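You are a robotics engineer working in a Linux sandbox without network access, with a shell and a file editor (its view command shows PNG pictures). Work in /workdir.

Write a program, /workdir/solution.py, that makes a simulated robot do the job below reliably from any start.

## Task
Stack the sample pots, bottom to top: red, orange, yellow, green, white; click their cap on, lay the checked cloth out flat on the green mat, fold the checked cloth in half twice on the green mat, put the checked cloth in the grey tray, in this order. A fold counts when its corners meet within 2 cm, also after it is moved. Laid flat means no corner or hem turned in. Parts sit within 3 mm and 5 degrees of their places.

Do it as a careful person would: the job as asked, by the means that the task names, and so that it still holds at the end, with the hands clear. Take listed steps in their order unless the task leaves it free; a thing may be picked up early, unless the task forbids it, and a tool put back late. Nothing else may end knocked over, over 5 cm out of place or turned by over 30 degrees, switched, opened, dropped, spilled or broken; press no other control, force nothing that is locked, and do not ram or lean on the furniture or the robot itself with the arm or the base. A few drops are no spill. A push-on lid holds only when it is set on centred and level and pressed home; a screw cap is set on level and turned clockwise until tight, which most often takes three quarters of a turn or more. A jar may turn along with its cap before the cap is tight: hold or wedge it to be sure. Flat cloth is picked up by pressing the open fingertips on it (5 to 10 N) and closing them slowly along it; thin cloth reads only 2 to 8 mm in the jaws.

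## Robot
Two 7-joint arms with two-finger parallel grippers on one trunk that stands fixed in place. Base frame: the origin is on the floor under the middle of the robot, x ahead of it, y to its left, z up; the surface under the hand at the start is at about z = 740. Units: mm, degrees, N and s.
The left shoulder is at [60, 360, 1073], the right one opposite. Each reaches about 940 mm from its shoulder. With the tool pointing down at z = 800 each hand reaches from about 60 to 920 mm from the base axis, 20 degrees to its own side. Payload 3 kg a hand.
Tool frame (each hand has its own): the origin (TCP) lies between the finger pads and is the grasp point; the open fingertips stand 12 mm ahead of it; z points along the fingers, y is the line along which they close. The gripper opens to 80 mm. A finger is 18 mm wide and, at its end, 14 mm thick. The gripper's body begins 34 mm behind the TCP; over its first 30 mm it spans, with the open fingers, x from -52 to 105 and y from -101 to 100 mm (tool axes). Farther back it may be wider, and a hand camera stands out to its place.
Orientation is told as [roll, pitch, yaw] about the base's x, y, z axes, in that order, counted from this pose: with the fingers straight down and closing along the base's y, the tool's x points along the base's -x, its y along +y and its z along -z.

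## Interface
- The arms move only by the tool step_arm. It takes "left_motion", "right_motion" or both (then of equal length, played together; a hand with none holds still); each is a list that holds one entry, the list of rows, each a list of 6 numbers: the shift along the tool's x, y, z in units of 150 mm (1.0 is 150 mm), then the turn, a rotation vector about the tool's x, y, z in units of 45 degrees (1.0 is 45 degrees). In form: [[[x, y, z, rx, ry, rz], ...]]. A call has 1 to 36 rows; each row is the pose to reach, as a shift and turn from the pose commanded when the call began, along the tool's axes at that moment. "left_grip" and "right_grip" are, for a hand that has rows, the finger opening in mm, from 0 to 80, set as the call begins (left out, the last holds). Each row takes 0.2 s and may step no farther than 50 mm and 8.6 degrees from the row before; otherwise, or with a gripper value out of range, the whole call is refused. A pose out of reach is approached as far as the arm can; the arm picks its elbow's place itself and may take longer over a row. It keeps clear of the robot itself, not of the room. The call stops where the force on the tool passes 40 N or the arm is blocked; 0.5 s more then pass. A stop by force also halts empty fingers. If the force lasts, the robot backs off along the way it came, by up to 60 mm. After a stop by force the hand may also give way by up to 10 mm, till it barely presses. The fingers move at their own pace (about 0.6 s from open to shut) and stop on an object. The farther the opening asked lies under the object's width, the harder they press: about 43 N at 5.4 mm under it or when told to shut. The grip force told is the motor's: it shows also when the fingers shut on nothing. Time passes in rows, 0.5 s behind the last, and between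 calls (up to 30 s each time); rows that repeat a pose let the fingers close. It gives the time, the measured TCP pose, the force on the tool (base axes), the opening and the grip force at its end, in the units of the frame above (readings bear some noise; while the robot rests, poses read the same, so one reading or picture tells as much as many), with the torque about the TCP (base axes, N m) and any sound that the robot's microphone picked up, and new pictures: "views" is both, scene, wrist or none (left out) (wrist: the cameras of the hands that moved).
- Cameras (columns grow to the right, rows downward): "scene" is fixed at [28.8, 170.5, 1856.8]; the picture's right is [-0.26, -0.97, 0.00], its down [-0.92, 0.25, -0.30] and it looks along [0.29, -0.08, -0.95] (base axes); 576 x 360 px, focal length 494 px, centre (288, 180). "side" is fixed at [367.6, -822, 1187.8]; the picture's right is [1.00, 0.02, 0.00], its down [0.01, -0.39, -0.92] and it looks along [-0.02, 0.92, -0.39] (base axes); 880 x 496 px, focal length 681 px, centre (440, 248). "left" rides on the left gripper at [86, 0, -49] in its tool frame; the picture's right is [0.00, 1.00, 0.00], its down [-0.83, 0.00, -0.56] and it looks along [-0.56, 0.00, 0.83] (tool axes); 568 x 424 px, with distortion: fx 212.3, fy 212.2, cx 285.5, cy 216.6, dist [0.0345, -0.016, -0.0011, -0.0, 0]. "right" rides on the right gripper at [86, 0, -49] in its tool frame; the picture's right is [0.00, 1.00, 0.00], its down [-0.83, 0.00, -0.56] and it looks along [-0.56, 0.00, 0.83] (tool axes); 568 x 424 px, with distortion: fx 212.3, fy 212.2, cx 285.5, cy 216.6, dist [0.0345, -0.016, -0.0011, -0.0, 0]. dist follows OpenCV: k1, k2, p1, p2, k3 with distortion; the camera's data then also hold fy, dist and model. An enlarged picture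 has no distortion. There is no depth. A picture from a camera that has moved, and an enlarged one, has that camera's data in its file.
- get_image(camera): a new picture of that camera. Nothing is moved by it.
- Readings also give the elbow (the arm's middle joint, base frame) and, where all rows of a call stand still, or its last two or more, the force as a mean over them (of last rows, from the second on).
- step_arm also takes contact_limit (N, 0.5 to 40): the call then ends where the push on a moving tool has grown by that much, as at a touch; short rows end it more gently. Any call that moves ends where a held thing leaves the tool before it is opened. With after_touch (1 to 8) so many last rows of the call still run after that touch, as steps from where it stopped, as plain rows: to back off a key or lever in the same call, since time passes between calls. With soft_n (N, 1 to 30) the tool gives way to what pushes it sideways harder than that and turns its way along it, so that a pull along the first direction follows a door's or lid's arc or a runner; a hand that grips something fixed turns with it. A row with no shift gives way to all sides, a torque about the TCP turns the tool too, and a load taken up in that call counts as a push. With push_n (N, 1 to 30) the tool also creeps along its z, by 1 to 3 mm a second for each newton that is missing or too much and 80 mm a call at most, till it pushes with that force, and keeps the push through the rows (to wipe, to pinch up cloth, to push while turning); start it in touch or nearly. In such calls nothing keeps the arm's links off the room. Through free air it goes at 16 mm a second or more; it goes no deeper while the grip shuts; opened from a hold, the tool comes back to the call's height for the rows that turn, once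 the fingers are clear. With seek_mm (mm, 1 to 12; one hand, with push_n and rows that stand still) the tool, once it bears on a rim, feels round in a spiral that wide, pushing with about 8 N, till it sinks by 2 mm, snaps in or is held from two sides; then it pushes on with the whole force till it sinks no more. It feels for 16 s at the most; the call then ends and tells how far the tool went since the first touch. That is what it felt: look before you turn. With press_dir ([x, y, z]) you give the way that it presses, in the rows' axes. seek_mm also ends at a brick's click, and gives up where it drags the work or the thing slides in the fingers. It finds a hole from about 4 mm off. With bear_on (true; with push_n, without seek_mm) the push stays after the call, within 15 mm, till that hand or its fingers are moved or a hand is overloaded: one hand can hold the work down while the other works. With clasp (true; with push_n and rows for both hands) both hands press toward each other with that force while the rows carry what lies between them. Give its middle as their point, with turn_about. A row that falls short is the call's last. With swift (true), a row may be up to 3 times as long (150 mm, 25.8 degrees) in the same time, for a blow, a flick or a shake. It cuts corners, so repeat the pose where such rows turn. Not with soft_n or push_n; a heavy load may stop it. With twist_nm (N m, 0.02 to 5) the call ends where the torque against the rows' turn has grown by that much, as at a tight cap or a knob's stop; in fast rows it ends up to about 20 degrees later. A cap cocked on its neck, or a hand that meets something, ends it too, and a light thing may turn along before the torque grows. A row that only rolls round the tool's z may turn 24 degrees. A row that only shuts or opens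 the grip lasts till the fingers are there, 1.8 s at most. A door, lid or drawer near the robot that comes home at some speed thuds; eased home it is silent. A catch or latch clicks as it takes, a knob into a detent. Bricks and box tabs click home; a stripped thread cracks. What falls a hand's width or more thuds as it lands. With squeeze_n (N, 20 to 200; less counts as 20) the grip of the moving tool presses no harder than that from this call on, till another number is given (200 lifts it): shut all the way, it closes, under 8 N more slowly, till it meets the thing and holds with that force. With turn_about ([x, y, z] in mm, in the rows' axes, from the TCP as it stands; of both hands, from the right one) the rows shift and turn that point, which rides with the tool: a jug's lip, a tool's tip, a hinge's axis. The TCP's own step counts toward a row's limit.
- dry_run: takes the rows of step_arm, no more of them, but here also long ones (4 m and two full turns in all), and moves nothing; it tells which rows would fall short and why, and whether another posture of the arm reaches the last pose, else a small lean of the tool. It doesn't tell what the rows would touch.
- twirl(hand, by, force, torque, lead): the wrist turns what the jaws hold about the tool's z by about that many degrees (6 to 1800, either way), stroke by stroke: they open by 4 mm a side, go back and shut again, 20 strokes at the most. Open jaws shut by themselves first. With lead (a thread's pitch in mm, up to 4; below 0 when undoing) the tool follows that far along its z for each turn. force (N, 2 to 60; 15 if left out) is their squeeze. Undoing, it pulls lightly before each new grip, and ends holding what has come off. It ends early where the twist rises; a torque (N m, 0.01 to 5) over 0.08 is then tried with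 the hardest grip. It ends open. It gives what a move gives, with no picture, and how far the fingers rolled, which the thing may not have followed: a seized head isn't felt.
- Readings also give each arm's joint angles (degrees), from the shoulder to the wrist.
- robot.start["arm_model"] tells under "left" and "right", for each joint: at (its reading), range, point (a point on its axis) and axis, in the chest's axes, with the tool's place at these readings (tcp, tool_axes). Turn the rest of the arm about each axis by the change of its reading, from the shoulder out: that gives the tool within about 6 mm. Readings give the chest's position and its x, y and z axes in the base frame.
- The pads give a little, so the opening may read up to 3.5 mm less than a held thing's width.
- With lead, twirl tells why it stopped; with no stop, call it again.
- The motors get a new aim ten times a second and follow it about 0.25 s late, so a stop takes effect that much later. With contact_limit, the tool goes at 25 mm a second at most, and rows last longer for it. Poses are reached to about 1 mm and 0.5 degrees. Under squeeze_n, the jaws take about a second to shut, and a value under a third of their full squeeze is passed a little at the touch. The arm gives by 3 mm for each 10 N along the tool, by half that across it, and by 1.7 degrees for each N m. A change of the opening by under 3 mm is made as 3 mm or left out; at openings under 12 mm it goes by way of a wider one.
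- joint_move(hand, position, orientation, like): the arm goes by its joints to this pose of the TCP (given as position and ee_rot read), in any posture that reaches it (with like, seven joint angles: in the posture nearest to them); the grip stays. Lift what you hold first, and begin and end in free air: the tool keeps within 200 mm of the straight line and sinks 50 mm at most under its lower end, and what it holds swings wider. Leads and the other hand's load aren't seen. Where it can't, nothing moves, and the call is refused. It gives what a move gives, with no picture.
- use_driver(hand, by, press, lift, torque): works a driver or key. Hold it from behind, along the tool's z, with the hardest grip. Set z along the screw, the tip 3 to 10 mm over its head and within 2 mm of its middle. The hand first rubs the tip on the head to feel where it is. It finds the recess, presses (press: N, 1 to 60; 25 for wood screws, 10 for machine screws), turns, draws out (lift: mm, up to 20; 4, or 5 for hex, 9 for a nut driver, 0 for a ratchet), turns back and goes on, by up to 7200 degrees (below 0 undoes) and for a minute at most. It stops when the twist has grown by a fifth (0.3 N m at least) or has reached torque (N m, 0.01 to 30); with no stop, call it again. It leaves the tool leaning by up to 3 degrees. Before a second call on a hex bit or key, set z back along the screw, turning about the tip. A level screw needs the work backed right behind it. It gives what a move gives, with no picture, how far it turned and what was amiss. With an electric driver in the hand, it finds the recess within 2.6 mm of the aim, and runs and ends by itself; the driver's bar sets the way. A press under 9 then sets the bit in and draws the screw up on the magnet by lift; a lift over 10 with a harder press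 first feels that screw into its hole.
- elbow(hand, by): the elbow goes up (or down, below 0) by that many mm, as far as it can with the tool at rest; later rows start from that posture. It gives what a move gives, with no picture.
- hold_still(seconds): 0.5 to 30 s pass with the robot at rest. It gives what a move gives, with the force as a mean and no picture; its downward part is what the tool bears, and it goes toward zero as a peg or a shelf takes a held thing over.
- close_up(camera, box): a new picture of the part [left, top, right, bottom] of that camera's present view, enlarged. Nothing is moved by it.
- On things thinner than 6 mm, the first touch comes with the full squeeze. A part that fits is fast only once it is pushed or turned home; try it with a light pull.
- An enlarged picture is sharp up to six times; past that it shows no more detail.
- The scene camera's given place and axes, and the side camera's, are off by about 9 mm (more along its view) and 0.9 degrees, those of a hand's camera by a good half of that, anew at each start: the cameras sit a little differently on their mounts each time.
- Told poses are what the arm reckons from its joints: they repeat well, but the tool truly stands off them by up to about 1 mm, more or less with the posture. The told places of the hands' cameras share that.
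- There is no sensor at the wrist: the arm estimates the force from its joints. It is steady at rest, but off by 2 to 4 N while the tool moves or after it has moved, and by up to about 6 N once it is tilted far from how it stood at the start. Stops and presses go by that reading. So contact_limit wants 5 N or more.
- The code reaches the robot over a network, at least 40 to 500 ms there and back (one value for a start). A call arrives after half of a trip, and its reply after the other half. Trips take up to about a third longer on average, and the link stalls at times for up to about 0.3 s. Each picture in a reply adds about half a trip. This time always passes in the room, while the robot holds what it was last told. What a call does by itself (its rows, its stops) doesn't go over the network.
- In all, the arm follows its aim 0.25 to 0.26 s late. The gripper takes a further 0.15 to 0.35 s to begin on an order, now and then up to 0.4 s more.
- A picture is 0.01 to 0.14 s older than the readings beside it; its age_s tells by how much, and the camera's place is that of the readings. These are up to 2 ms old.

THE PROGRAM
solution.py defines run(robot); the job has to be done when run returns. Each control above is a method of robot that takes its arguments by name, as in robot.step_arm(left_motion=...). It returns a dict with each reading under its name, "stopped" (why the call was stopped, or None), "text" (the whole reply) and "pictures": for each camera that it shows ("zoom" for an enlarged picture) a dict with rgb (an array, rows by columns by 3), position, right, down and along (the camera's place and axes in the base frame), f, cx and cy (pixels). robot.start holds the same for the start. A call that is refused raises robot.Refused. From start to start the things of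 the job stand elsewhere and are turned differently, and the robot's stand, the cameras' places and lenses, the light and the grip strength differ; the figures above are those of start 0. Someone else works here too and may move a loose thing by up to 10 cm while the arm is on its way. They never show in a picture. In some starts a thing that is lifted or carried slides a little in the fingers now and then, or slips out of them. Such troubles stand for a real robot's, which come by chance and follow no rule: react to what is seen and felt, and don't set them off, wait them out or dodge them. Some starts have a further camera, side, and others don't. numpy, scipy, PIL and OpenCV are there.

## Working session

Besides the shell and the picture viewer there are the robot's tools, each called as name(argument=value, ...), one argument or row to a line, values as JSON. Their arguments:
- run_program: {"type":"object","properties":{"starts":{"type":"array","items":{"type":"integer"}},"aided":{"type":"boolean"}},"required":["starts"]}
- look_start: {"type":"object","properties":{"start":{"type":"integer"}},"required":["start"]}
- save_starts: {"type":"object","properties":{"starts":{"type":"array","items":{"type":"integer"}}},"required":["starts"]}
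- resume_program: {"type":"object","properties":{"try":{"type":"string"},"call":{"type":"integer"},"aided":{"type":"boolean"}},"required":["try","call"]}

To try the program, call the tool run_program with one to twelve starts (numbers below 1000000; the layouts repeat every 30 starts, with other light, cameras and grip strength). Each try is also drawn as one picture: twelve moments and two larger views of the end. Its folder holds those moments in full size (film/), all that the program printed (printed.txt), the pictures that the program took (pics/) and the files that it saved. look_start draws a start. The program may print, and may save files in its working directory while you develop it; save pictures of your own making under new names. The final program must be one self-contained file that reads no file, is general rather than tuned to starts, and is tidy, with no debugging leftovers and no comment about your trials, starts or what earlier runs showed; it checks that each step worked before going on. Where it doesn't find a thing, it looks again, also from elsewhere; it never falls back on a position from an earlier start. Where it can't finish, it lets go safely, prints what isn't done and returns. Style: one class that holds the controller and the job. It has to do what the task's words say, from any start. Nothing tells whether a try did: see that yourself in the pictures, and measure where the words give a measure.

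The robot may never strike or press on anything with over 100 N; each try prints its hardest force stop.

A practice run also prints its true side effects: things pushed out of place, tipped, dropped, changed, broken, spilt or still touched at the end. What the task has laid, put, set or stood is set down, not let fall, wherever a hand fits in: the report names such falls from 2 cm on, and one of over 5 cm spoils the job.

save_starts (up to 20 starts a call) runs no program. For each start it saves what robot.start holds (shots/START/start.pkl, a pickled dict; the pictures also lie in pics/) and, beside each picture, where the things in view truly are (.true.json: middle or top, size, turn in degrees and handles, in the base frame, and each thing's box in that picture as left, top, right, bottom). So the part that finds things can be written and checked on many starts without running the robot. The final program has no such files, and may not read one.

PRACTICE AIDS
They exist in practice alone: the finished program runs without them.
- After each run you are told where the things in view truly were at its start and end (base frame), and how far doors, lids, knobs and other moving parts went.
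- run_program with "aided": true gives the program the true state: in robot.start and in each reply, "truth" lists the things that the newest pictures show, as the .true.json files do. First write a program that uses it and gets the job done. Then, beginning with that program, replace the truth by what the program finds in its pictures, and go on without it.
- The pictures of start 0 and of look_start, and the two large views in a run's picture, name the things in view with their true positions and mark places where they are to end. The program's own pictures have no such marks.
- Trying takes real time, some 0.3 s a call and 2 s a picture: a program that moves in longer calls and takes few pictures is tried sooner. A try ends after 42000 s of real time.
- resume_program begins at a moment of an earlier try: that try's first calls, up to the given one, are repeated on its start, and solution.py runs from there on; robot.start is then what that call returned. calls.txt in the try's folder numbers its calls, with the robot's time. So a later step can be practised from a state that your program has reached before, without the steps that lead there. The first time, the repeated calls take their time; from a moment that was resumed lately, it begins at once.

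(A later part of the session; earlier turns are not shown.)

run_program(
  starts=[123,124,125,126,128,129,130,131,132,133,134,135],
  aided=true,
)

```text
start 123: the program crashed; ended at 63 s after 35 calls; force stops 0; side effects: none; picture: runs/062_start123/film.png
truly, at the start (base frame, mm): red sample pot middle [404.0, -155.0, 760.0], turned -146.0 degrees; orange sample pot middle [307.0, -307.0, 760.0], turned 158.0 degrees; yellow sample pot middle [388.0, -306.0, 760.0], turned -86.0 degrees; green sample pot middle [391.0, -233.0, 760.0], turned -90.0 degrees; white sample pot middle [314.0, -147.0, 760.0], turned 46.0 degrees; black pot cap middle [311.0, -230.0, 748.0], turned 179.0 degrees; checked cloth middle [459.0, 93.0, 766.0], its own corners [[442.0, 54.0, 741.0], [490.0, -5.0, 743.0], [411.0, 74.0, 766.0], [412.0, 249.0, 741.0]], 16% lying open; green mat top [498.0, 195.0, 740.0], turned -90.0 degrees; grey tray top [573.0, -245.0, 744.0], turned -90.0 degrees; grey tray middle [573.0, -245.0, 755.0], turned -90.0 degrees
truly, at the end (base frame, mm): red sample pot middle [751.0, -317.0, 760.0], turned 134.0 degrees; orange sample pot middle [307.0, -307.0, 760.0], turned 158.0 degrees; yellow sample pot middle [388.0, -306.0, 760.0], turned -86.0 degrees; green sample pot middle [391.0, -233.0, 760.0], turned -90.0 degrees; white sample pot middle [314.0, -147.0, 760.0], turned 46.0 degrees; black pot cap middle [311.0, -230.0, 748.0], turned 179.0 degrees; checked cloth middle [459.0, 93.0, 766.0], its own corners [[442.0, 54.0, 741.0], [490.0, -5.0, 743.0], [411.0, 74.0, 766.0], [412.0, 249.0, 741.0]], 16% lying open; green mat top [498.0, 195.0, 740.0], turned -90.0 degrees; grey tray top [573.0, -245.0,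 744.0], turned -90.0 degrees; grey tray middle [573.0, -245.0, 755.0], turned -90.0 degrees; yellow t-shirt middle [392.0, 644.0, 770.0], its own corners (two of the hem, then the upper outer ends) [[314.0, 665.0, 742.0], [380.0, 616.0, 744.0], [379.0, 559.0, 741.0], [337.0, 734.0, 741.0]], the middle of its top edge [490.0, 620.0, 749.0], 17% lying open
Traceback (most recent call last):
  File "solution.py", line 1307, in run
    Job(Spy(robot)).run()
    ~~~~~~~~~~~~~~~~~~~^^
  File "solution.py", line 1217, in run
    step()
    ~~~~^^
  File "solution.py", line 765, in stack_pots
    self.add_part(list(PARTS)[len(self.stack):])
    ~~~~~~~~~~~~~^^^^^^^^^^^^^^^^^^^^^^^^^^^^^^^
  File "solution.py", line 755, in add_part
    top, rise = self.sight(name, goal, stack_axes, grip=66)
                ~~~~~~~~~~^^^^^^^^^^^^^^^^^^^^^^^^^^^^^^^^^
  File "solution.py", line 1279, in w
    if after: after(self,r,*a,**k)
              ~~~~~^^^^^^^^^^^^^^^
TypeError: <lambda>() got an unexpected keyword argument 'grip'

start 124: the program crashed; ended at 60 s after 35 calls; force stops 0; side effects: none; picture: runs/062_start124/film.png
truly, at the start (base frame, mm): red sample pot middle [393.0, -17.0, 760.0], turned -90.0 degrees; orange sample pot middle [301.0, -220.0, 760.0], turned -89.0 degrees; yellow sample pot middle [399.0, -243.0, 760.0], turned -93.0 degrees; green sample pot middle [400.0, -159.0, 760.0], turned -92.0 degrees; white sample pot middle [317.0, -58.0, 760.0], turned -88.0 degrees; black pot cap middle [308.0, -146.0, 748.0], turned -6.0 degrees; checked cloth middle [466.0, 302.0, 764.0], its own corners [[439.0, 266.0, 741.0], [498.0, 190.0, 741.0], [420.0, 298.0, 790.0], [443.0, 476.0, 741.0]], 18% lying open; green mat top [498.0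, 295.0, 740.0], turned -90.0 degrees; grey tray top [573.0, -145.0, 744.0], turned -90.0 degrees; grey tray middle [573.0, -145.0, 755.0], turned -90.0 degrees; yellow t-shirt middle [392.0, 744.0, 770.0], its own corners (two of the hem, then the upper outer ends) [[314.0, 765.0, 742.0], [380.0, 716.0, 744.0], [379.0, 659.0, 741.0], [337.0, 834.0, 741.0]], the middle of its top edge [490.0, 720.0, 749.0], 17% lying open
truly, at the end (base frame, mm): red sample pot middle [753.0, -217.0, 760.0], turned -140.0 degrees; orange sample pot middle [301.0, -220.0, 760.0], turned -89.0 degrees; yellow sample pot middle [399.0, -243.0, 760.0], turned -93.0 degrees; green sample pot middle [400.0, -159.0, 760.0], turned -92.0 degrees; white sample pot middle [317.0, -58.0, 760.0], turned -88.0 degrees; black pot cap middle [308.0, -146.0, 748.0], turned -6.0 degrees; checked cloth middle [466.0, 302.0, 764.0], its own corners [[439.0, 266.0, 741.0], [498.0, 190.0, 741.0], [420.0, 298.0, 790.0], [443.0, 476.0, 741.0]], 18% lying open; green mat top [498.0, 295.0, 740.0], turned -90.0 degrees; grey tray top [573.0, -145.0, 744.0], turned -90.0 degrees; grey tray middle [573.0, -145.0, 755.0], turned -90.0 degrees; yellow t-shirt middle [392.0, 744.0, 770.0], its own corners (two of the hem, then the upper outer ends) [[314.0, 765.0, 742.0], [380.0, 716.0, 744.0], [379.0, 659.0, 741.0], [337.0, 834.0, 741.0]], the middle of its top edge [490.0, 720.0, 749.0], 17% lying open
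Traceback (most recent call last):
  File "solution.py", line 1307, in run
    Job(Spy(robot)).run()
    ~~~~~~~~~~~~~~~~~~~^^
  File "solution.py", line 1217, in run
    step()
    ~~~~^^
  File "solution.py", line 765, in stack_pots
    self.add_part(list(PARTS)[len(self.stack):])
    ~~~~~~~~~~~~~^^^^^^^^^^^^^^^^^^^^^^^^^^^^^^^
  File "solution.py", line 755, in add_part
    top, rise = self.sight(name, goal, stack_axes, grip=66)
                ~~~~~~~~~~^^^^^^^^^^^^^^^^^^^^^^^^^^^^^^^^^
  File "solution.py", line 1279, in w
    if after: after(self,r,*a,**k)
              ~~~~~^^^^^^^^^^^^^^^
TypeError: <lambda>() got an unexpected keyword argument 'grip'

start 125: the program crashed; ended at 69 s after 35 calls; force stops 0; side effects: none; picture: runs/062_start125/film.png
truly, at the start (base frame, mm): red sample pot middle [391.0, -14.0, 760.0], turned 168.0 degrees; orange sample pot middle [322.0, -239.0, 760.0], turned -19.0 degrees; yellow sample pot middle [408.0, -247.0, 760.0], turned -89.0 degrees; green sample pot middle [407.0, -95.0, 760.0], turned -73.0 degrees; white sample pot middle [297.0, -32.0, 760.0], turned 74.0 degrees; black pot cap middle [328.0, -135.0, 748.0], turned 13.0 degrees; checked cloth middle [473.0, 310.0, 764.0], its own corners [[437.0, 271.0, 741.0], [506.0, 219.0, 747.0], [414.0, 277.0, 744.0], [383.0, 428.0, 741.0]], 18% lying open; green mat top [498.0, 295.0, 740.0], turned -90.0 degrees; grey tray top [573.0, -145.0, 744.0], turned -90.0 degrees; grey tray middle [573.0, -145.0, 755.0], turned -90.0 degrees
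truly, at the end (base frame, mm): red sample pot middle [751.0, -216.0, 760.0], turned 148.0 degrees; orange sample pot middle [322.0, -239.0, 760.0], turned -19.0 degrees; yellow sample pot middle [408.0, -247.0, 760.0], turned -89.0 degrees; green sample pot middle [407.0, -95.0, 760.0], turned -73.0 degrees; white sample pot middle [297.0, -32.0, 760.0], turned 74.0 degrees; black pot cap middle [328.0, -135.0, 748.0], turned 13.0 degrees; checked cloth middle [473.0, 310.0, 764.0], its own corners [[437.0, 271.0, 741.0], [506.0, 219.0, 747.0], [414.0, 277.0, 744.0], [383.0, 428.0, 741.0]], 18% lying open; green mat top [498.0, 295.0, 740.0], turned -90.0 degrees; grey tray top [573.0, -145.0, 744.0], turned -90.0 degrees; grey tray middle [573.0, -145.0, 755.0], turned -90.0 degrees; yellow t-shirt middle [391.0, 745.0, 770.0], its own corners (two of the hem, then the upper outer ends) [[314.0, 766.0, 742.0], [380.0, 716.0, 744.0], [379.0, 659.0, 741.0], [336.0, 834.0, 741.0]], the middle of its top edge [490.0, 720.0, 749.0], 17% lying open
Traceback (most recent call last):
  File "solution.py", line 1307, in run
    Job(Spy(robot)).run()
    ~~~~~~~~~~~~~~~~~~~^^
  File "solution.py", line 1217, in run
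    step()
    ~~~~^^
  File "solution.py", line 765, in stack_pots
    self.add_part(list(PARTS)[len(self.stack):])
    ~~~~~~~~~~~~~^^^^^^^^^^^^^^^^^^^^^^^^^^^^^^^
  File "solution.py", line 755, in add_part
    top, rise = self.sight(name, goal, stack_axes, grip=66)
                ~~~~~~~~~~^^^^^^^^^^^^^^^^^^^^^^^^^^^^^^^^^
  File "solution.py", line 1279, in w
    if after: after(self,r,*a,**k)
              ~~~~~^^^^^^^^^^^^^^^
TypeError: <lambda>() got an unexpected keyword argument 'grip'

start 126: the program crashed; ended at 62 s after 35 calls; force stops 0; side effects: none; picture: runs/062_start126/film.png
truly, at the start (base frame, mm): red sample pot middle [392.0, -43.0, 760.0], turned 30.0 degrees; orange sample pot middle [314.0, -246.0, 760.0], turned 132.0 degrees; yellow sample pot middle [403.0, -242.0, 760.0], turned -93.0 degrees; green sample pot middle [412.0, -148.0, 760.0], turned -87.0 degrees; white sample pot middle [304.0, -15.0, 760.0], turned -69.0 degrees; black pot cap middle [310.0, -146.0, 748.0], turned -174.0 degrees; checked cloth middle [447.0, 276.0, 764.0], its own corners [[430.0, 242.0, 741.0], [486.0, 166.0, 743.0], [386.0, 269.0, 741.0], [451.0, 455.0, 742.0]], 18% lying open; green mat top [498.0, 295.0, 740.0], turned -90.0 degrees; grey tray top [573.0, -145.0, 744.0], turned -90.0 degrees; grey tray middle [573.0, -145.0, 755.0], turned -90.0 degrees
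truly, at the end (base frame, mm): red sample pot middle [752.0, -216.0, 760.0], turned -20.0 degrees; orange sample pot middle [314.0, -246.0, 760.0], turned 132.0 degrees; yellow sample pot middle [403.0, -242.0, 760.0], turned -93.0 degrees; green sample pot middle [412.0, -148.0, 760.0], turned -87.0 degrees; white sample pot middle [304.0, -15.0, 760.0], turned -69.0 degrees; black pot cap middle [310.0, -146.0, 748.0], turned -174.0 degrees; checked cloth middle [447.0, 276.0, 764.0], its own corners [[430.0, 242.0, 741.0], [486.0, 166.0, 743.0], [386.0, 269.0, 741.0], [451.0, 455.0, 742.0]], 18% lying open; green mat top [498.0, 295.0, 740.0], turned -90.0 degrees; grey tray top [573.0, -145.0, 744.0], turned -90.0 degrees; grey tray middle [573.0, -145.0, 755.0], turned -90.0 degrees; yellow t-shirt middle [391.0, 745.0, 770.0], its own corners (two of the hem, then the upper outer ends) [[314.0, 766.0, 742.0], [380.0, 716.0, 744.0], [379.0, 659.0, 741.0], [336.0, 834.0, 741.0]], the middle of its top edge [490.0, 720.0, 749.0], 17% lying open
Traceback (most recent call last):
  File "solution.py", line 1307, in run
    Job(Spy(robot)).run()
    ~~~~~~~~~~~~~~~~~~~^^
  File "solution.py", line 1217, in run
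    step()
    ~~~~^^
  File "solution.py", line 765, in stack_pots
    self.add_part(list(PARTS)[len(self.stack):])
    ~~~~~~~~~~~~~^^^^^^^^^^^^^^^^^^^^^^^^^^^^^^^
  File "solution.py", line 755, in add_part
    top, rise = self.sight(name, goal, stack_axes, grip=66)
                ~~~~~~~~~~^^^^^^^^^^^^^^^^^^^^^^^^^^^^^^^^^
  File "solution.py", line 1279, in w
    if after: after(self,r,*a,**k)
              ~~~~~^^^^^^^^^^^^^^^
TypeError: <lambda>() got an unexpected keyword argument 'grip'

start 128: the program ran to its end; ended at 455 s after 239 calls; force stops 0; side effects: none; picture: runs/062_start128/film.png
truly, at the start (base frame, mm): red sample pot middle [397.0, 17.0, 760.0], turned -23.0 degrees; orange sample pot middle [321.0, -185.0, 760.0], turned -80.0 degrees; yellow sample pot middle [404.0, -174.0, 760.0], turned 61.0 degrees; green sample pot middle [391.0, -78.0, 760.0], turned -114.0 degrees; white sample pot middle [302.0, 39.0, 760.0], turned -103.0 degrees; black pot cap middle [299.0, -56.0, 748.0], turned -153.0 degrees; checked cloth middle [486.0, 278.0, 764.0], its own corners [[459.0, 249.0, 741.0], [525.0, 181.0, 741.0], [432.0, 258.0, 772.0], [423.0, 429.0, 741.0]], 17% lying open; green mat top [498.0, 345.0, 740.0], turned -90.0 degrees; grey tray top [573.0, -95.0, 744.0], turned -90.0 degrees; grey tray middle [573.0, -95.0, 755.0], turned -90.0 degrees; yellow t-shirt middle [392.0, 794.0, 770.0], its own corners (two of the hem, then the upper outer ends) [[314.0, 815.0, 742.0], [381.0, 766.0, 744.0], [379.0, 709.0, 741.0], [337.0, 884.0, 741.0]], the middle of its top edge [490.0, 770.0, 749.0], 17% lying open
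truly, at the end (base frame, mm): red sample pot middle [509.0, -135.0, 770.0], turned -4.0 degrees; orange sample pot middle [321.0, -185.0, 760.0], turned -80.0 degrees; yellow sample pot middle [404.0, -174.0, 760.0], turned 61.0 degrees; green sample pot middle [391.0, -78.0, 760.0], turned -114.0 degrees; white sample pot middle [302.0, 39.0, 760.0], turned -103.0 degrees; black pot cap middle [299.0, -56.0, 748.0], turned -153.0 degrees; checked cloth middle [486.0, 278.0, 764.0], its own corners [[459.0, 249.0, 741.0], [525.0, 181.0, 741.0], [432.0, 258.0, 772.0], [423.0, 429.0, 741.0]], 17% lying open; green mat top [498.0, 345.0, 740.0], turned -90.0 degrees; grey tray top [573.0, -95.0, 744.0], turned -90.0 degrees; grey tray middle [573.0, -95.0, 755.0], turned -90.0 degrees; yellow t-shirt middle [392.0, 794.0, 770.0], its own corners (two of the hem, then the upper outer ends) [[314.0, 815.0, 742.0], [381.0, 766.0, 744.0], [379.0, 709.0, 741.0], [337.0, 884.0, 741.0]], the middle of its top edge [490.0, 770.0, 749.0], 17% lying open
Stopped, because the red part could not be stacked. Not done: stacking and capping the pots; laying out and folding the cloth, and putting it in the tray.

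start 129: the program crashed; ended at 62 s after 35 calls; force stops 0; side effects: none; picture: runs/062_start129/film.png
truly, at the start (base frame, mm): red sample pot middle [386.0, 20.0, 760.0], turned -73.0 degrees; orange sample pot middle [315.0, -199.0, 760.0], turned 72.0 degrees; yellow sample pot middle [406.0, -162.0, 760.0], turned -93.0 degrees; green sample pot middle [413.0, -77.0, 760.0], turned -88.0 degrees; white sample pot middle [262.0, 60.0, 760.0], turned 131.0 degrees; black pot cap middle [288.0, -67.0, 748.0], turned -142.0 degrees; checked cloth middle [490.0, 308.0, 764.0], its own corners [[453.0, 265.0, 741.0], [519.0, 190.0, 741.0], [453.0, 317.0, 784.0], [506.0, 480.0, 741.0]], 19% lying open; grey tray top [573.0, -95.0, 744.0], turned -90.0 degrees; grey tray middle [573.0, -95.0, 755.0], turned -90.0 degrees
truly, at the end (base frame, mm): red sample pot middle [751.0, -164.0, 760.0], turned -129.0 degrees; orange sample pot middle [315.0, -199.0, 760.0], turned 72.0 degrees; yellow sample pot middle [406.0, -162.0, 760.0], turned -93.0 degrees; green sample pot middle [413.0, -77.0, 760.0], turned -88.0 degrees; white sample pot middle [262.0, 60.0, 760.0], turned 131.0 degrees; black pot cap middle [288.0, -67.0, 748.0], turned -142.0 degrees; checked cloth middle [490.0, 308.0, 764.0], its own corners [[453.0, 265.0, 741.0], [519.0, 190.0, 741.0], [453.0, 317.0, 784.0], [506.0, 480.0, 741.0]], 19% lying open; grey tray top [573.0, -95.0, 744.0], turned -90.0 degrees; grey tray middle [573.0, -95.0, 755.0], turned -90.0 degrees; yellow t-shirt middle [391.0, 795.0, 770.0], its own corners (two of the hem, then the upper outer ends) [[314.0, 816.0, 742.0], [380.0, 766.0, 744.0], [379.0, 709.0, 741.0], [336.0, 884.0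, 741.0]], the middle of its top edge [490.0, 770.0, 749.0], 17% lying open
Traceback (most recent call last):
  File "solution.py", line 1307, in run
    Job(Spy(robot)).run()
    ~~~~~~~~~~~~~~~~~~~^^
  File "solution.py", line 1217, in run
    step()
    ~~~~^^
  File "solution.py", line 765, in stack_pots
    self.add_part(list(PARTS)[len(self.stack):])
    ~~~~~~~~~~~~~^^^^^^^^^^^^^^^^^^^^^^^^^^^^^^^
  File "solution.py", line 755, in add_part
    top, rise = self.sight(name, goal, stack_axes, grip=66)
                ~~~~~~~~~~^^^^^^^^^^^^^^^^^^^^^^^^^^^^^^^^^
  File "solution.py", line 1279, in w
    if after: after(self,r,*a,**k)
              ~~~~~^^^^^^^^^^^^^^^
TypeError: <lambda>() got an unexpected keyword argument 'grip'

start 130: the program crashed; ended at 103 s after 54 calls; force stops 0; side effects: none; picture: runs/062_start130/film.png
truly, at the start (base frame, mm): red sample pot middle [381.0, -111.0, 760.0], turned 122.0 degrees; orange sample pot middle [314.0, -329.0, 760.0], turned 170.0 degrees; yellow sample pot middle [397.0, -328.0, 760.0], turned -89.0 degrees; green sample pot middle [403.0, -243.0, 760.0], turned 41.0 degrees; white sample pot middle [288.0, -123.0, 760.0], turned 13.0 degrees; black pot cap middle [271.0, -242.0, 748.0], turned -64.0 degrees; checked cloth middle [443.0, 205.0, 763.0], its own corners [[420.0, 169.0, 741.0], [469.0, 107.0, 746.0], [404.0, 223.0, 764.0], [417.0, 388.0, 743.0]], 19% lying open; green mat top [498.0, 195.0, 740.0], turned -90.0 degrees; grey tray top [573.0, -245.0, 744.0], turned -90.0 degrees; grey tray middle [573.0, -245.0, 755.0], turned -90.0 degrees
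truly, at the end (base frame, mm): red sample pot middle [751.0, -314.0, 760.0], turned 71.0 degrees; orange sample pot middle [314.0, -329.0, 760.0], turned 170.0 degrees; yellow sample pot middle [397.0, -328.0, 760.0], turned -89.0 degrees; green sample pot middle [403.0, -243.0, 760.0], turned 41.0 degrees; white sample pot middle [288.0, -123.0, 760.0], turned 13.0 degrees; black pot cap middle [271.0, -242.0, 748.0], turned -64.0 degrees; checked cloth middle [443.0, 205.0, 763.0], its own corners [[420.0, 169.0, 741.0], [469.0, 107.0, 746.0], [404.0, 223.0, 764.0], [417.0, 388.0, 743.0]], 19% lying open; green mat top [498.0, 195.0, 740.0], turned -90.0 degrees; grey tray top [573.0, -245.0, 744.0], turned -90.0 degrees; grey tray middle [573.0, -245.0, 755.0], turned -90.0 degrees; yellow t-shirt middle [392.0, 644.0, 770.0], its own corners (two of the hem, then the upper outer ends) [[314.0, 665.0, 742.0], [380.0, 616.0, 744.0], [379.0, 559.0, 741.0], [337.0, 734.0, 741.0]], the middle of its top edge [490.0, 620.0, 749.0], 17% lying open
Traceback (most recent call last):
  File "solution.py", line 1307, in run
    Job(Spy(robot)).run()
    ~~~~~~~~~~~~~~~~~~~^^
  File "solution.py", line 1217, in run
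    step()
    ~~~~^^
  File "solution.py", line 765, in stack_pots
    self.add_part(list(PARTS)[len(self.stack):])
    ~~~~~~~~~~~~~^^^^^^^^^^^^^^^^^^^^^^^^^^^^^^^
  File "solution.py", line 755, in add_part
    top, rise = self.sight(name, goal, stack_axes, grip=66)
                ~~~~~~~~~~^^^^^^^^^^^^^^^^^^^^^^^^^^^^^^^^^
  File "solution.py", line 1279, in w
    if after: after(self,r,*a,**k)
              ~~~~~^^^^^^^^^^^^^^^
TypeError: <lambda>() got an unexpected keyword argument 'grip'

start 131: the program crashed; ended at 70 s after 35 calls; force stops 0; side effects: none; picture: runs/062_start131/film.png
truly, at the start (base frame, mm): red sample pot middle [389.0, 85.0, 760.0], turned 9.0 degrees; orange sample pot middle [332.0, -126.0, 760.0], turned 19.0 degrees; yellow sample pot middle [414.0, -115.0, 760.0], turned 77.0 degrees; green sample pot middle [395.0, -20.0, 760.0], turned -93.0 degrees; white sample pot middle [311.0, 87.0, 760.0], turned -88.0 degrees; black pot cap middle [297.0, 5.0, 748.0], turned 179.0 degrees; checked cloth middle [515.0, 342.0, 766.0], its own corners [[478.0, 311.0, 741.0], [527.0, 232.0, 744.0], [480.0, 369.0, 741.0], [504.0, 519.0, 741.0]], 18% lying open; green mat top [498.0, 395.0, 740.0], turned -90.0 degrees; grey tray top [573.0, -45.0, 744.0], turned -90.0 degrees; grey tray middle [573.0, -45.0, 755.0], turned -90.0 degrees
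truly, at the end (base frame, mm): red sample pot middle [752.0, -119.0, 760.0], turned -40.0 degrees; orange sample pot middle [332.0, -126.0, 760.0], turned 19.0 degrees; yellow sample pot middle [414.0, -115.0, 760.0], turned 77.0 degrees; green sample pot middle [395.0, -20.0, 760.0], turned -93.0 degrees; white sample pot middle [311.0, 87.0, 760.0], turned -88.0 degrees; black pot cap middle [297.0, 5.0, 748.0], turned 179.0 degrees; checked cloth middle [515.0, 342.0, 766.0], its own corners [[478.0, 311.0, 741.0], [527.0, 232.0, 744.0], [480.0, 369.0, 741.0], [504.0, 519.0, 741.0]], 18% lying open; green mat top [498.0, 395.0, 740.0], turned -90.0 degrees; grey tray top [573.0, -45.0, 744.0], turned -90.0 degrees; grey tray middle [573.0, -45.0, 755.0], turned -90.0 degrees; yellow t-shirt middle [391.0, 845.0, 770.0], its own corners (two of the hem, then the upper outer ends) [[314.0, 866.0, 742.0], [380.0, 816.0, 744.0], [379.0, 759.0, 741.0], [336.0, 934.0, 741.0]], the middle of its top edge [490.0, 820.0, 749.0], 17% lying open
Traceback (most recent call last):
  File "solution.py", line 1307, in run
    Job(Spy(robot)).run()
    ~~~~~~~~~~~~~~~~~~~^^
  File "solution.py", line 1217, in run
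    step()
    ~~~~^^
  File "solution.py", line 765, in stack_pots
    self.add_part(list(PARTS)[len(self.stack):])
    ~~~~~~~~~~~~~^^^^^^^^^^^^^^^^^^^^^^^^^^^^^^^
  File "solution.py", line 755, in add_part
    top, rise = self.sight(name, goal, stack_axes, grip=66)
                ~~~~~~~~~~^^^^^^^^^^^^^^^^^^^^^^^^^^^^^^^^^
  File "solution.py", line 1279, in w
    if after: after(self,r,*a,**k)
              ~~~~~^^^^^^^^^^^^^^^
TypeError: <lambda>() got an unexpected keyword argument 'grip'

start 132: the program crashed; ended at 62 s after 35 calls; force stops 0; side effects: none; picture: runs/062_start132/film.png
truly, at the start (base frame, mm): red sample pot middle [380.0, -41.0, 760.0], turned -5.0 degrees; orange sample pot middle [320.0, -222.0, 760.0], turned -92.0 degrees; yellow sample pot middle [400.0, -261.0, 760.0], turned 175.0 degrees; green sample pot middle [391.0, -147.0, 760.0], turned -163.0 degrees; white sample pot middle [264.0, -24.0, 760.0], turned -32.0 degrees; black pot cap middle [298.0, -110.0, 748.0], turned -164.0 degrees; checked cloth middle [447.0, 318.0, 761.0], its own corners [[433.0, 281.0, 741.0], [499.0, 214.0, 741.0], [414.0, 279.0, 747.0], [380.0, 484.0, 741.0]], 18% lying open; green mat top [498.0, 295.0, 740.0], turned -90.0 degrees; grey tray top [573.0, -145.0, 744.0], turned -90.0 degrees; grey tray middle [573.0, -145.0, 755.0], turned -90.0 degrees; yellow t-shirt middle [391.0, 745.0, 770.0], its own corners (two of the hem, then the upper outer ends) [[314.0, 766.0, 742.0], [380.0, 716.0, 744.0], [379.0, 659.0, 741.0], [336.0, 834.0, 741.0]], the middle of its top edge [490.0, 720.0, 749.0], 17% lying open
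truly, at the end (base frame, mm): red sample pot middle [752.0, -217.0, 760.0], turned -55.0 degrees; orange sample pot middle [320.0, -222.0, 760.0], turned -92.0 degrees; yellow sample pot middle [400.0, -261.0, 760.0], turned 175.0 degrees; green sample pot middle [391.0, -147.0, 760.0], turned -163.0 degrees; white sample pot middle [264.0, -24.0, 760.0], turned -32.0 degrees; black pot cap middle [298.0, -110.0, 748.0], turned -164.0 degrees; checked cloth middle [447.0, 318.0, 761.0], its own corners [[433.0, 281.0, 741.0], [499.0, 214.0, 741.0], [414.0, 279.0, 747.0], [380.0, 484.0, 741.0]], 18% lying open; green mat top [498.0, 295.0, 740.0], turned -90.0 degrees; grey tray top [573.0, -145.0, 744.0], turned -90.0 degrees; grey tray middle [573.0, -145.0, 755.0], turned -90.0 degrees; yellow t-shirt middle [391.0, 745.0, 770.0], its own corners (two of the hem, then the upper outer ends) [[314.0, 766.0, 742.0], [380.0, 716.0, 744.0], [379.0, 659.0, 741.0], [336.0, 834.0, 741.0]], the middle of its top edge [490.0, 720.0, 749.0], 17% lying open
Traceback (most recent call last):
  File "solution.py", line 1307, in run
    Job(Spy(robot)).run()
    ~~~~~~~~~~~~~~~~~~~^^
  File "solution.py", line 1217, in run
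    step()
    ~~~~^^
  File "solution.py", line 765, in stack_pots
    self.add_part(list(PARTS)[len(self.stack):])
    ~~~~~~~~~~~~~^^^^^^^^^^^^^^^^^^^^^^^^^^^^^^^
  File "solution.py", line 755, in add_part
    top, rise = self.sight(name, goal, stack_axes, grip=66)
                ~~~~~~~~~~^^^^^^^^^^^^^^^^^^^^^^^^^^^^^^^^^
  File "solution.py", line 1279, in w
    if after: after(self,r,*a,**k)
              ~~~~~^^^^^^^^^^^^^^^
TypeError: <lambda>() got an unexpected keyword argument 'grip'

start 133: the program crashed; ended at 59 s after 35 calls; force stops 0; side effects: none; picture: runs/062_start133/film.png
truly, at the start (base frame, mm): red sample pot middle [400.0, -21.0, 760.0], turned -39.0 degrees; orange sample pot middle [317.0, -235.0, 760.0], turned -104.0 degrees; yellow sample pot middle [407.0, -229.0, 760.0], turned -97.0 degrees; green sample pot middle [372.0, -146.0, 760.0], turned -90.0 degrees; white sample pot middle [297.0, -1.0, 760.0], turned -86.0 degrees; black pot cap middle [286.0, -140.0, 748.0], turned 157.0 degrees; checked cloth middle [414.0, 301.0, 761.0], its own corners [[395.0, 262.0, 741.0], [483.0, 210.0, 741.0], [353.0, 311.0, 741.0], [399.0, 489.0, 743.0]], 24% lying open; green mat top [498.0, 295.0, 740.0], turned -90.0 degrees; grey tray top [573.0, -145.0, 744.0], turned -90.0 degrees; grey tray middle [573.0, -145.0, 755.0], turned -90.0 degrees
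truly, at the end (base frame, mm): red sample pot middle [749.0, -214.0, 760.0], turned -88.0 degrees; orange sample pot middle [317.0, -235.0, 760.0], turned -104.0 degrees; yellow sample pot middle [407.0, -229.0, 760.0], turned -97.0 degrees; green sample pot middle [372.0, -146.0, 760.0], turned -90.0 degrees; white sample pot middle [297.0, -1.0, 760.0], turned -86.0 degrees; black pot cap middle [286.0, -140.0, 748.0], turned 157.0 degrees; checked cloth middle [414.0, 301.0, 761.0], its own corners [[395.0, 262.0, 741.0], [483.0, 210.0, 741.0], [353.0, 311.0, 741.0], [399.0, 489.0, 743.0]], 24% lying open; green mat top [498.0, 295.0, 740.0], turned -90.0 degrees; grey tray top [573.0, -145.0, 744.0], turned -90.0 degrees; grey tray middle [573.0, -145.0, 755.0], turned -90.0 degrees; yellow t-shirt middle [391.0, 745.0, 770.0], its own corners (two of the hem, then the upper outer ends) [[314.0, 766.0, 742.0], [380.0, 716.0, 744.0], [379.0, 659.0, 741.0], [336.0, 834.0, 741.0]], the middle of its top edge [490.0, 720.0, 749.0], 17% lying open
Traceback (most recent call last):
  File "solution.py", line 1307, in run
    Job(Spy(robot)).run()
    ~~~~~~~~~~~~~~~~~~~^^
  File "solution.py", line 1217, in run
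    step()
    ~~~~^^
  File "solution.py", line 765, in stack_pots
    self.add_part(list(PARTS)[len(self.stack):])
    ~~~~~~~~~~~~~^^^^^^^^^^^^^^^^^^^^^^^^^^^^^^^
  File "solution.py", line 755, in add_part
    top, rise = self.sight(name, goal, stack_axes, grip=66)
                ~~~~~~~~~~^^^^^^^^^^^^^^^^^^^^^^^^^^^^^^^^^
  File "solution.py", line 1279, in w
    if after: after(self,r,*a,**k)
              ~~~~~^^^^^^^^^^^^^^^
TypeError: <lambda>() got an unexpected keyword argument 'grip'

start 134: the program crashed; ended at 71 s after 35 calls; force stops 0; side effects: none; picture: runs/062_start134/film.png
truly, at the start (base frame, mm): red sample pot middle [393.0, -24.0, 760.0], turned 72.0 degrees; orange sample pot middle [284.0, -234.0, 760.0], turned -117.0 degrees; yellow sample pot middle [373.0, -226.0, 760.0], turned -122.0 degrees; green sample pot middle [397.0, -140.0, 760.0], turned -72.0 degrees; white sample pot middle [296.0, -12.0, 760.0], turned 74.0 degrees; black pot cap middle [298.0, -103.0, 748.0], turned -93.0 degrees; checked cloth middle [452.0, 273.0, 762.0], its own corners [[420.0, 243.0, 741.0], [486.0, 171.0, 741.0], [420.0, 292.0, 787.0], [402.0, 444.0, 742.0]], 19% lying open; green mat top [498.0, 295.0, 740.0], turned -90.0 degrees; grey tray top [573.0, -145.0, 744.0], turned -90.0 degrees; grey tray middle [573.0, -145.0, 755.0], turned -90.0 degrees; yellow t-shirt middle [391.0, 745.0, 770.0], its own corners (two of the hem, then the upper outer ends) [[314.0, 766.0, 742.0], [380.0, 716.0, 744.0], [379.0, 659.0, 741.0], [336.0, 834.0, 741.0]], the middle of its top edge [490.0, 720.0, 749.0], 17% lying open
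truly, at the end (base frame, mm): red sample pot middle [753.0, -217.0, 760.0], turned 22.0 degrees; orange sample pot middle [284.0, -234.0, 760.0], turned -117.0 degrees; yellow sample pot middle [373.0, -226.0, 760.0], turned -122.0 degrees; green sample pot middle [397.0, -140.0, 760.0], turned -72.0 degrees; white sample pot middle [296.0, -12.0, 760.0], turned 74.0 degrees; black pot cap middle [298.0, -103.0, 748.0], turned -93.0 degrees; checked cloth middle [452.0, 273.0, 762.0], its own corners [[420.0, 243.0, 741.0], [486.0, 171.0, 741.0], [420.0, 292.0, 787.0], [402.0, 444.0, 742.0]], 19% lying open; green mat top [498.0, 295.0, 740.0], turned -90.0 degrees; grey tray top [573.0, -145.0, 744.0], turned -90.0 degrees; grey tray middle [573.0, -145.0, 755.0], turned -90.0 degrees; yellow t-shirt middle [391.0, 745.0, 770.0], its own corners (two of the hem, then the upper outer ends) [[314.0, 766.0, 742.0], [380.0, 716.0, 744.0], [379.0, 659.0, 741.0], [336.0, 834.0, 741.0]], the middle of its top edge [490.0, 720.0, 749.0], 17% lying open
Traceback (most recent call last):
  File "solution.py", line 1307, in run
    Job(Spy(robot)).run()
    ~~~~~~~~~~~~~~~~~~~^^
  File "solution.py", line 1217, in run
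    step()
    ~~~~^^
  File "solution.py", line 765, in stack_pots
    self.add_part(list(PARTS)[len(self.stack):])
    ~~~~~~~~~~~~~^^^^^^^^^^^^^^^^^^^^^^^^^^^^^^^
  File "solution.py", line 755, in add_part
    top, rise = self.sight(name, goal, stack_axes, grip=66)
                ~~~~~~~~~~^^^^^^^^^^^^^^^^^^^^^^^^^^^^^^^^^
  File "solution.py", line 1279, in w
    if after: after(self,r,*a,**k)
              ~~~~~^^^^^^^^^^^^^^^
TypeError: <lambda>() got an unexpected keyword argument 'grip'

start 135: the program crashed; ended at 63 s after 35 calls; force stops 0; side effects: none; picture: runs/062_start135/film.png
truly, at the start (base frame, mm): red sample pot middle [401.0, -118.0, 760.0], turned -76.0 degrees; orange sample pot middle [314.0, -325.0, 760.0], turned -94.0 degrees; yellow sample pot middle [399.0, -311.0, 760.0], turned -105.0 degrees; green sample pot middle [391.0, -213.0, 760.0], turned -176.0 degrees; white sample pot middle [299.0, -105.0, 760.0], turned 33.0 degrees; black pot cap middle [300.0, -225.0, 748.0], turned 90.0 degrees; checked cloth middle [437.0, 205.0, 765.0], its own corners [[424.0, 166.0, 741.0], [497.0, 114.0, 742.0], [389.0, 197.0, 773.0], [390.0, 382.0, 741.0]], 18% lying open; green mat top [498.0, 195.0, 740.0], turned -90.0 degrees; grey tray top [573.0, -245.0, 744.0], turned -90.0 degrees; grey tray middle [573.0, -245.0, 755.0], turned -90.0 degrees; yellow t-shirt middle [392.0, 644.0, 770.0], its own corners (two of the hem, then the upper outer ends) [[314.0, 665.0, 742.0], [380.0, 616.0, 744.0], [379.0, 559.0, 741.0], [337.0, 734.0, 741.0]], the middle of its top edge [490.0, 620.0, 749.0], 17% lying open
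truly, at the end (base frame, mm): red sample pot middle [752.0, -317.0, 760.0], turned -126.0 degrees; orange sample pot middle [314.0, -325.0, 760.0], turned -94.0 degrees; yellow sample pot middle [399.0, -311.0, 760.0], turned -105.0 degrees; green sample pot middle [391.0, -213.0, 760.0], turned -176.0 degrees; white sample pot middle [299.0, -105.0, 760.0], turned 33.0 degrees; black pot cap middle [300.0, -225.0, 748.0], turned 90.0 degrees; checked cloth middle [437.0, 205.0, 765.0], its own corners [[424.0, 166.0, 741.0], [497.0, 114.0, 742.0], [389.0, 197.0, 773.0], [390.0, 382.0, 741.0]], 18% lying open; green mat top [498.0, 195.0, 740.0], turned -90.0 degrees; grey tray top [573.0, -245.0, 744.0], turned -90.0 degrees; grey tray middle [573.0, -245.0, 755.0], turned -90.0 degrees; yellow t-shirt middle [392.0, 644.0, 770.0], its own corners (two of the hem, then the upper outer ends) [[314.0, 665.0, 742.0], [380.0, 616.0, 744.0], [379.0, 559.0, 741.0], [337.0, 734.0, 741.0]], the middle of its top edge [490.0, 620.0, 749.0], 17% lying open
Traceback (most recent call last):
  File "solution.py", line 1307, in run
    Job(Spy(robot)).run()
    ~~~~~~~~~~~~~~~~~~~^^
  File "solution.py", line 1217, in run
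    step()
    ~~~~^^
  File "solution.py", line 765, in stack_pots
    self.add_part(list(PARTS)[len(self.stack):])
    ~~~~~~~~~~~~~^^^^^^^^^^^^^^^^^^^^^^^^^^^^^^^
  File "solution.py", line 755, in add_part
    top, rise = self.sight(name, goal, stack_axes, grip=66)
                ~~~~~~~~~~^^^^^^^^^^^^^^^^^^^^^^^^^^^^^^^^^
  File "solution.py", line 1279, in w
    if after: after(self,r,*a,**k)
              ~~~~~^^^^^^^^^^^^^^^
TypeError: <lambda>() got an unexpected keyword argument 'grip'
```

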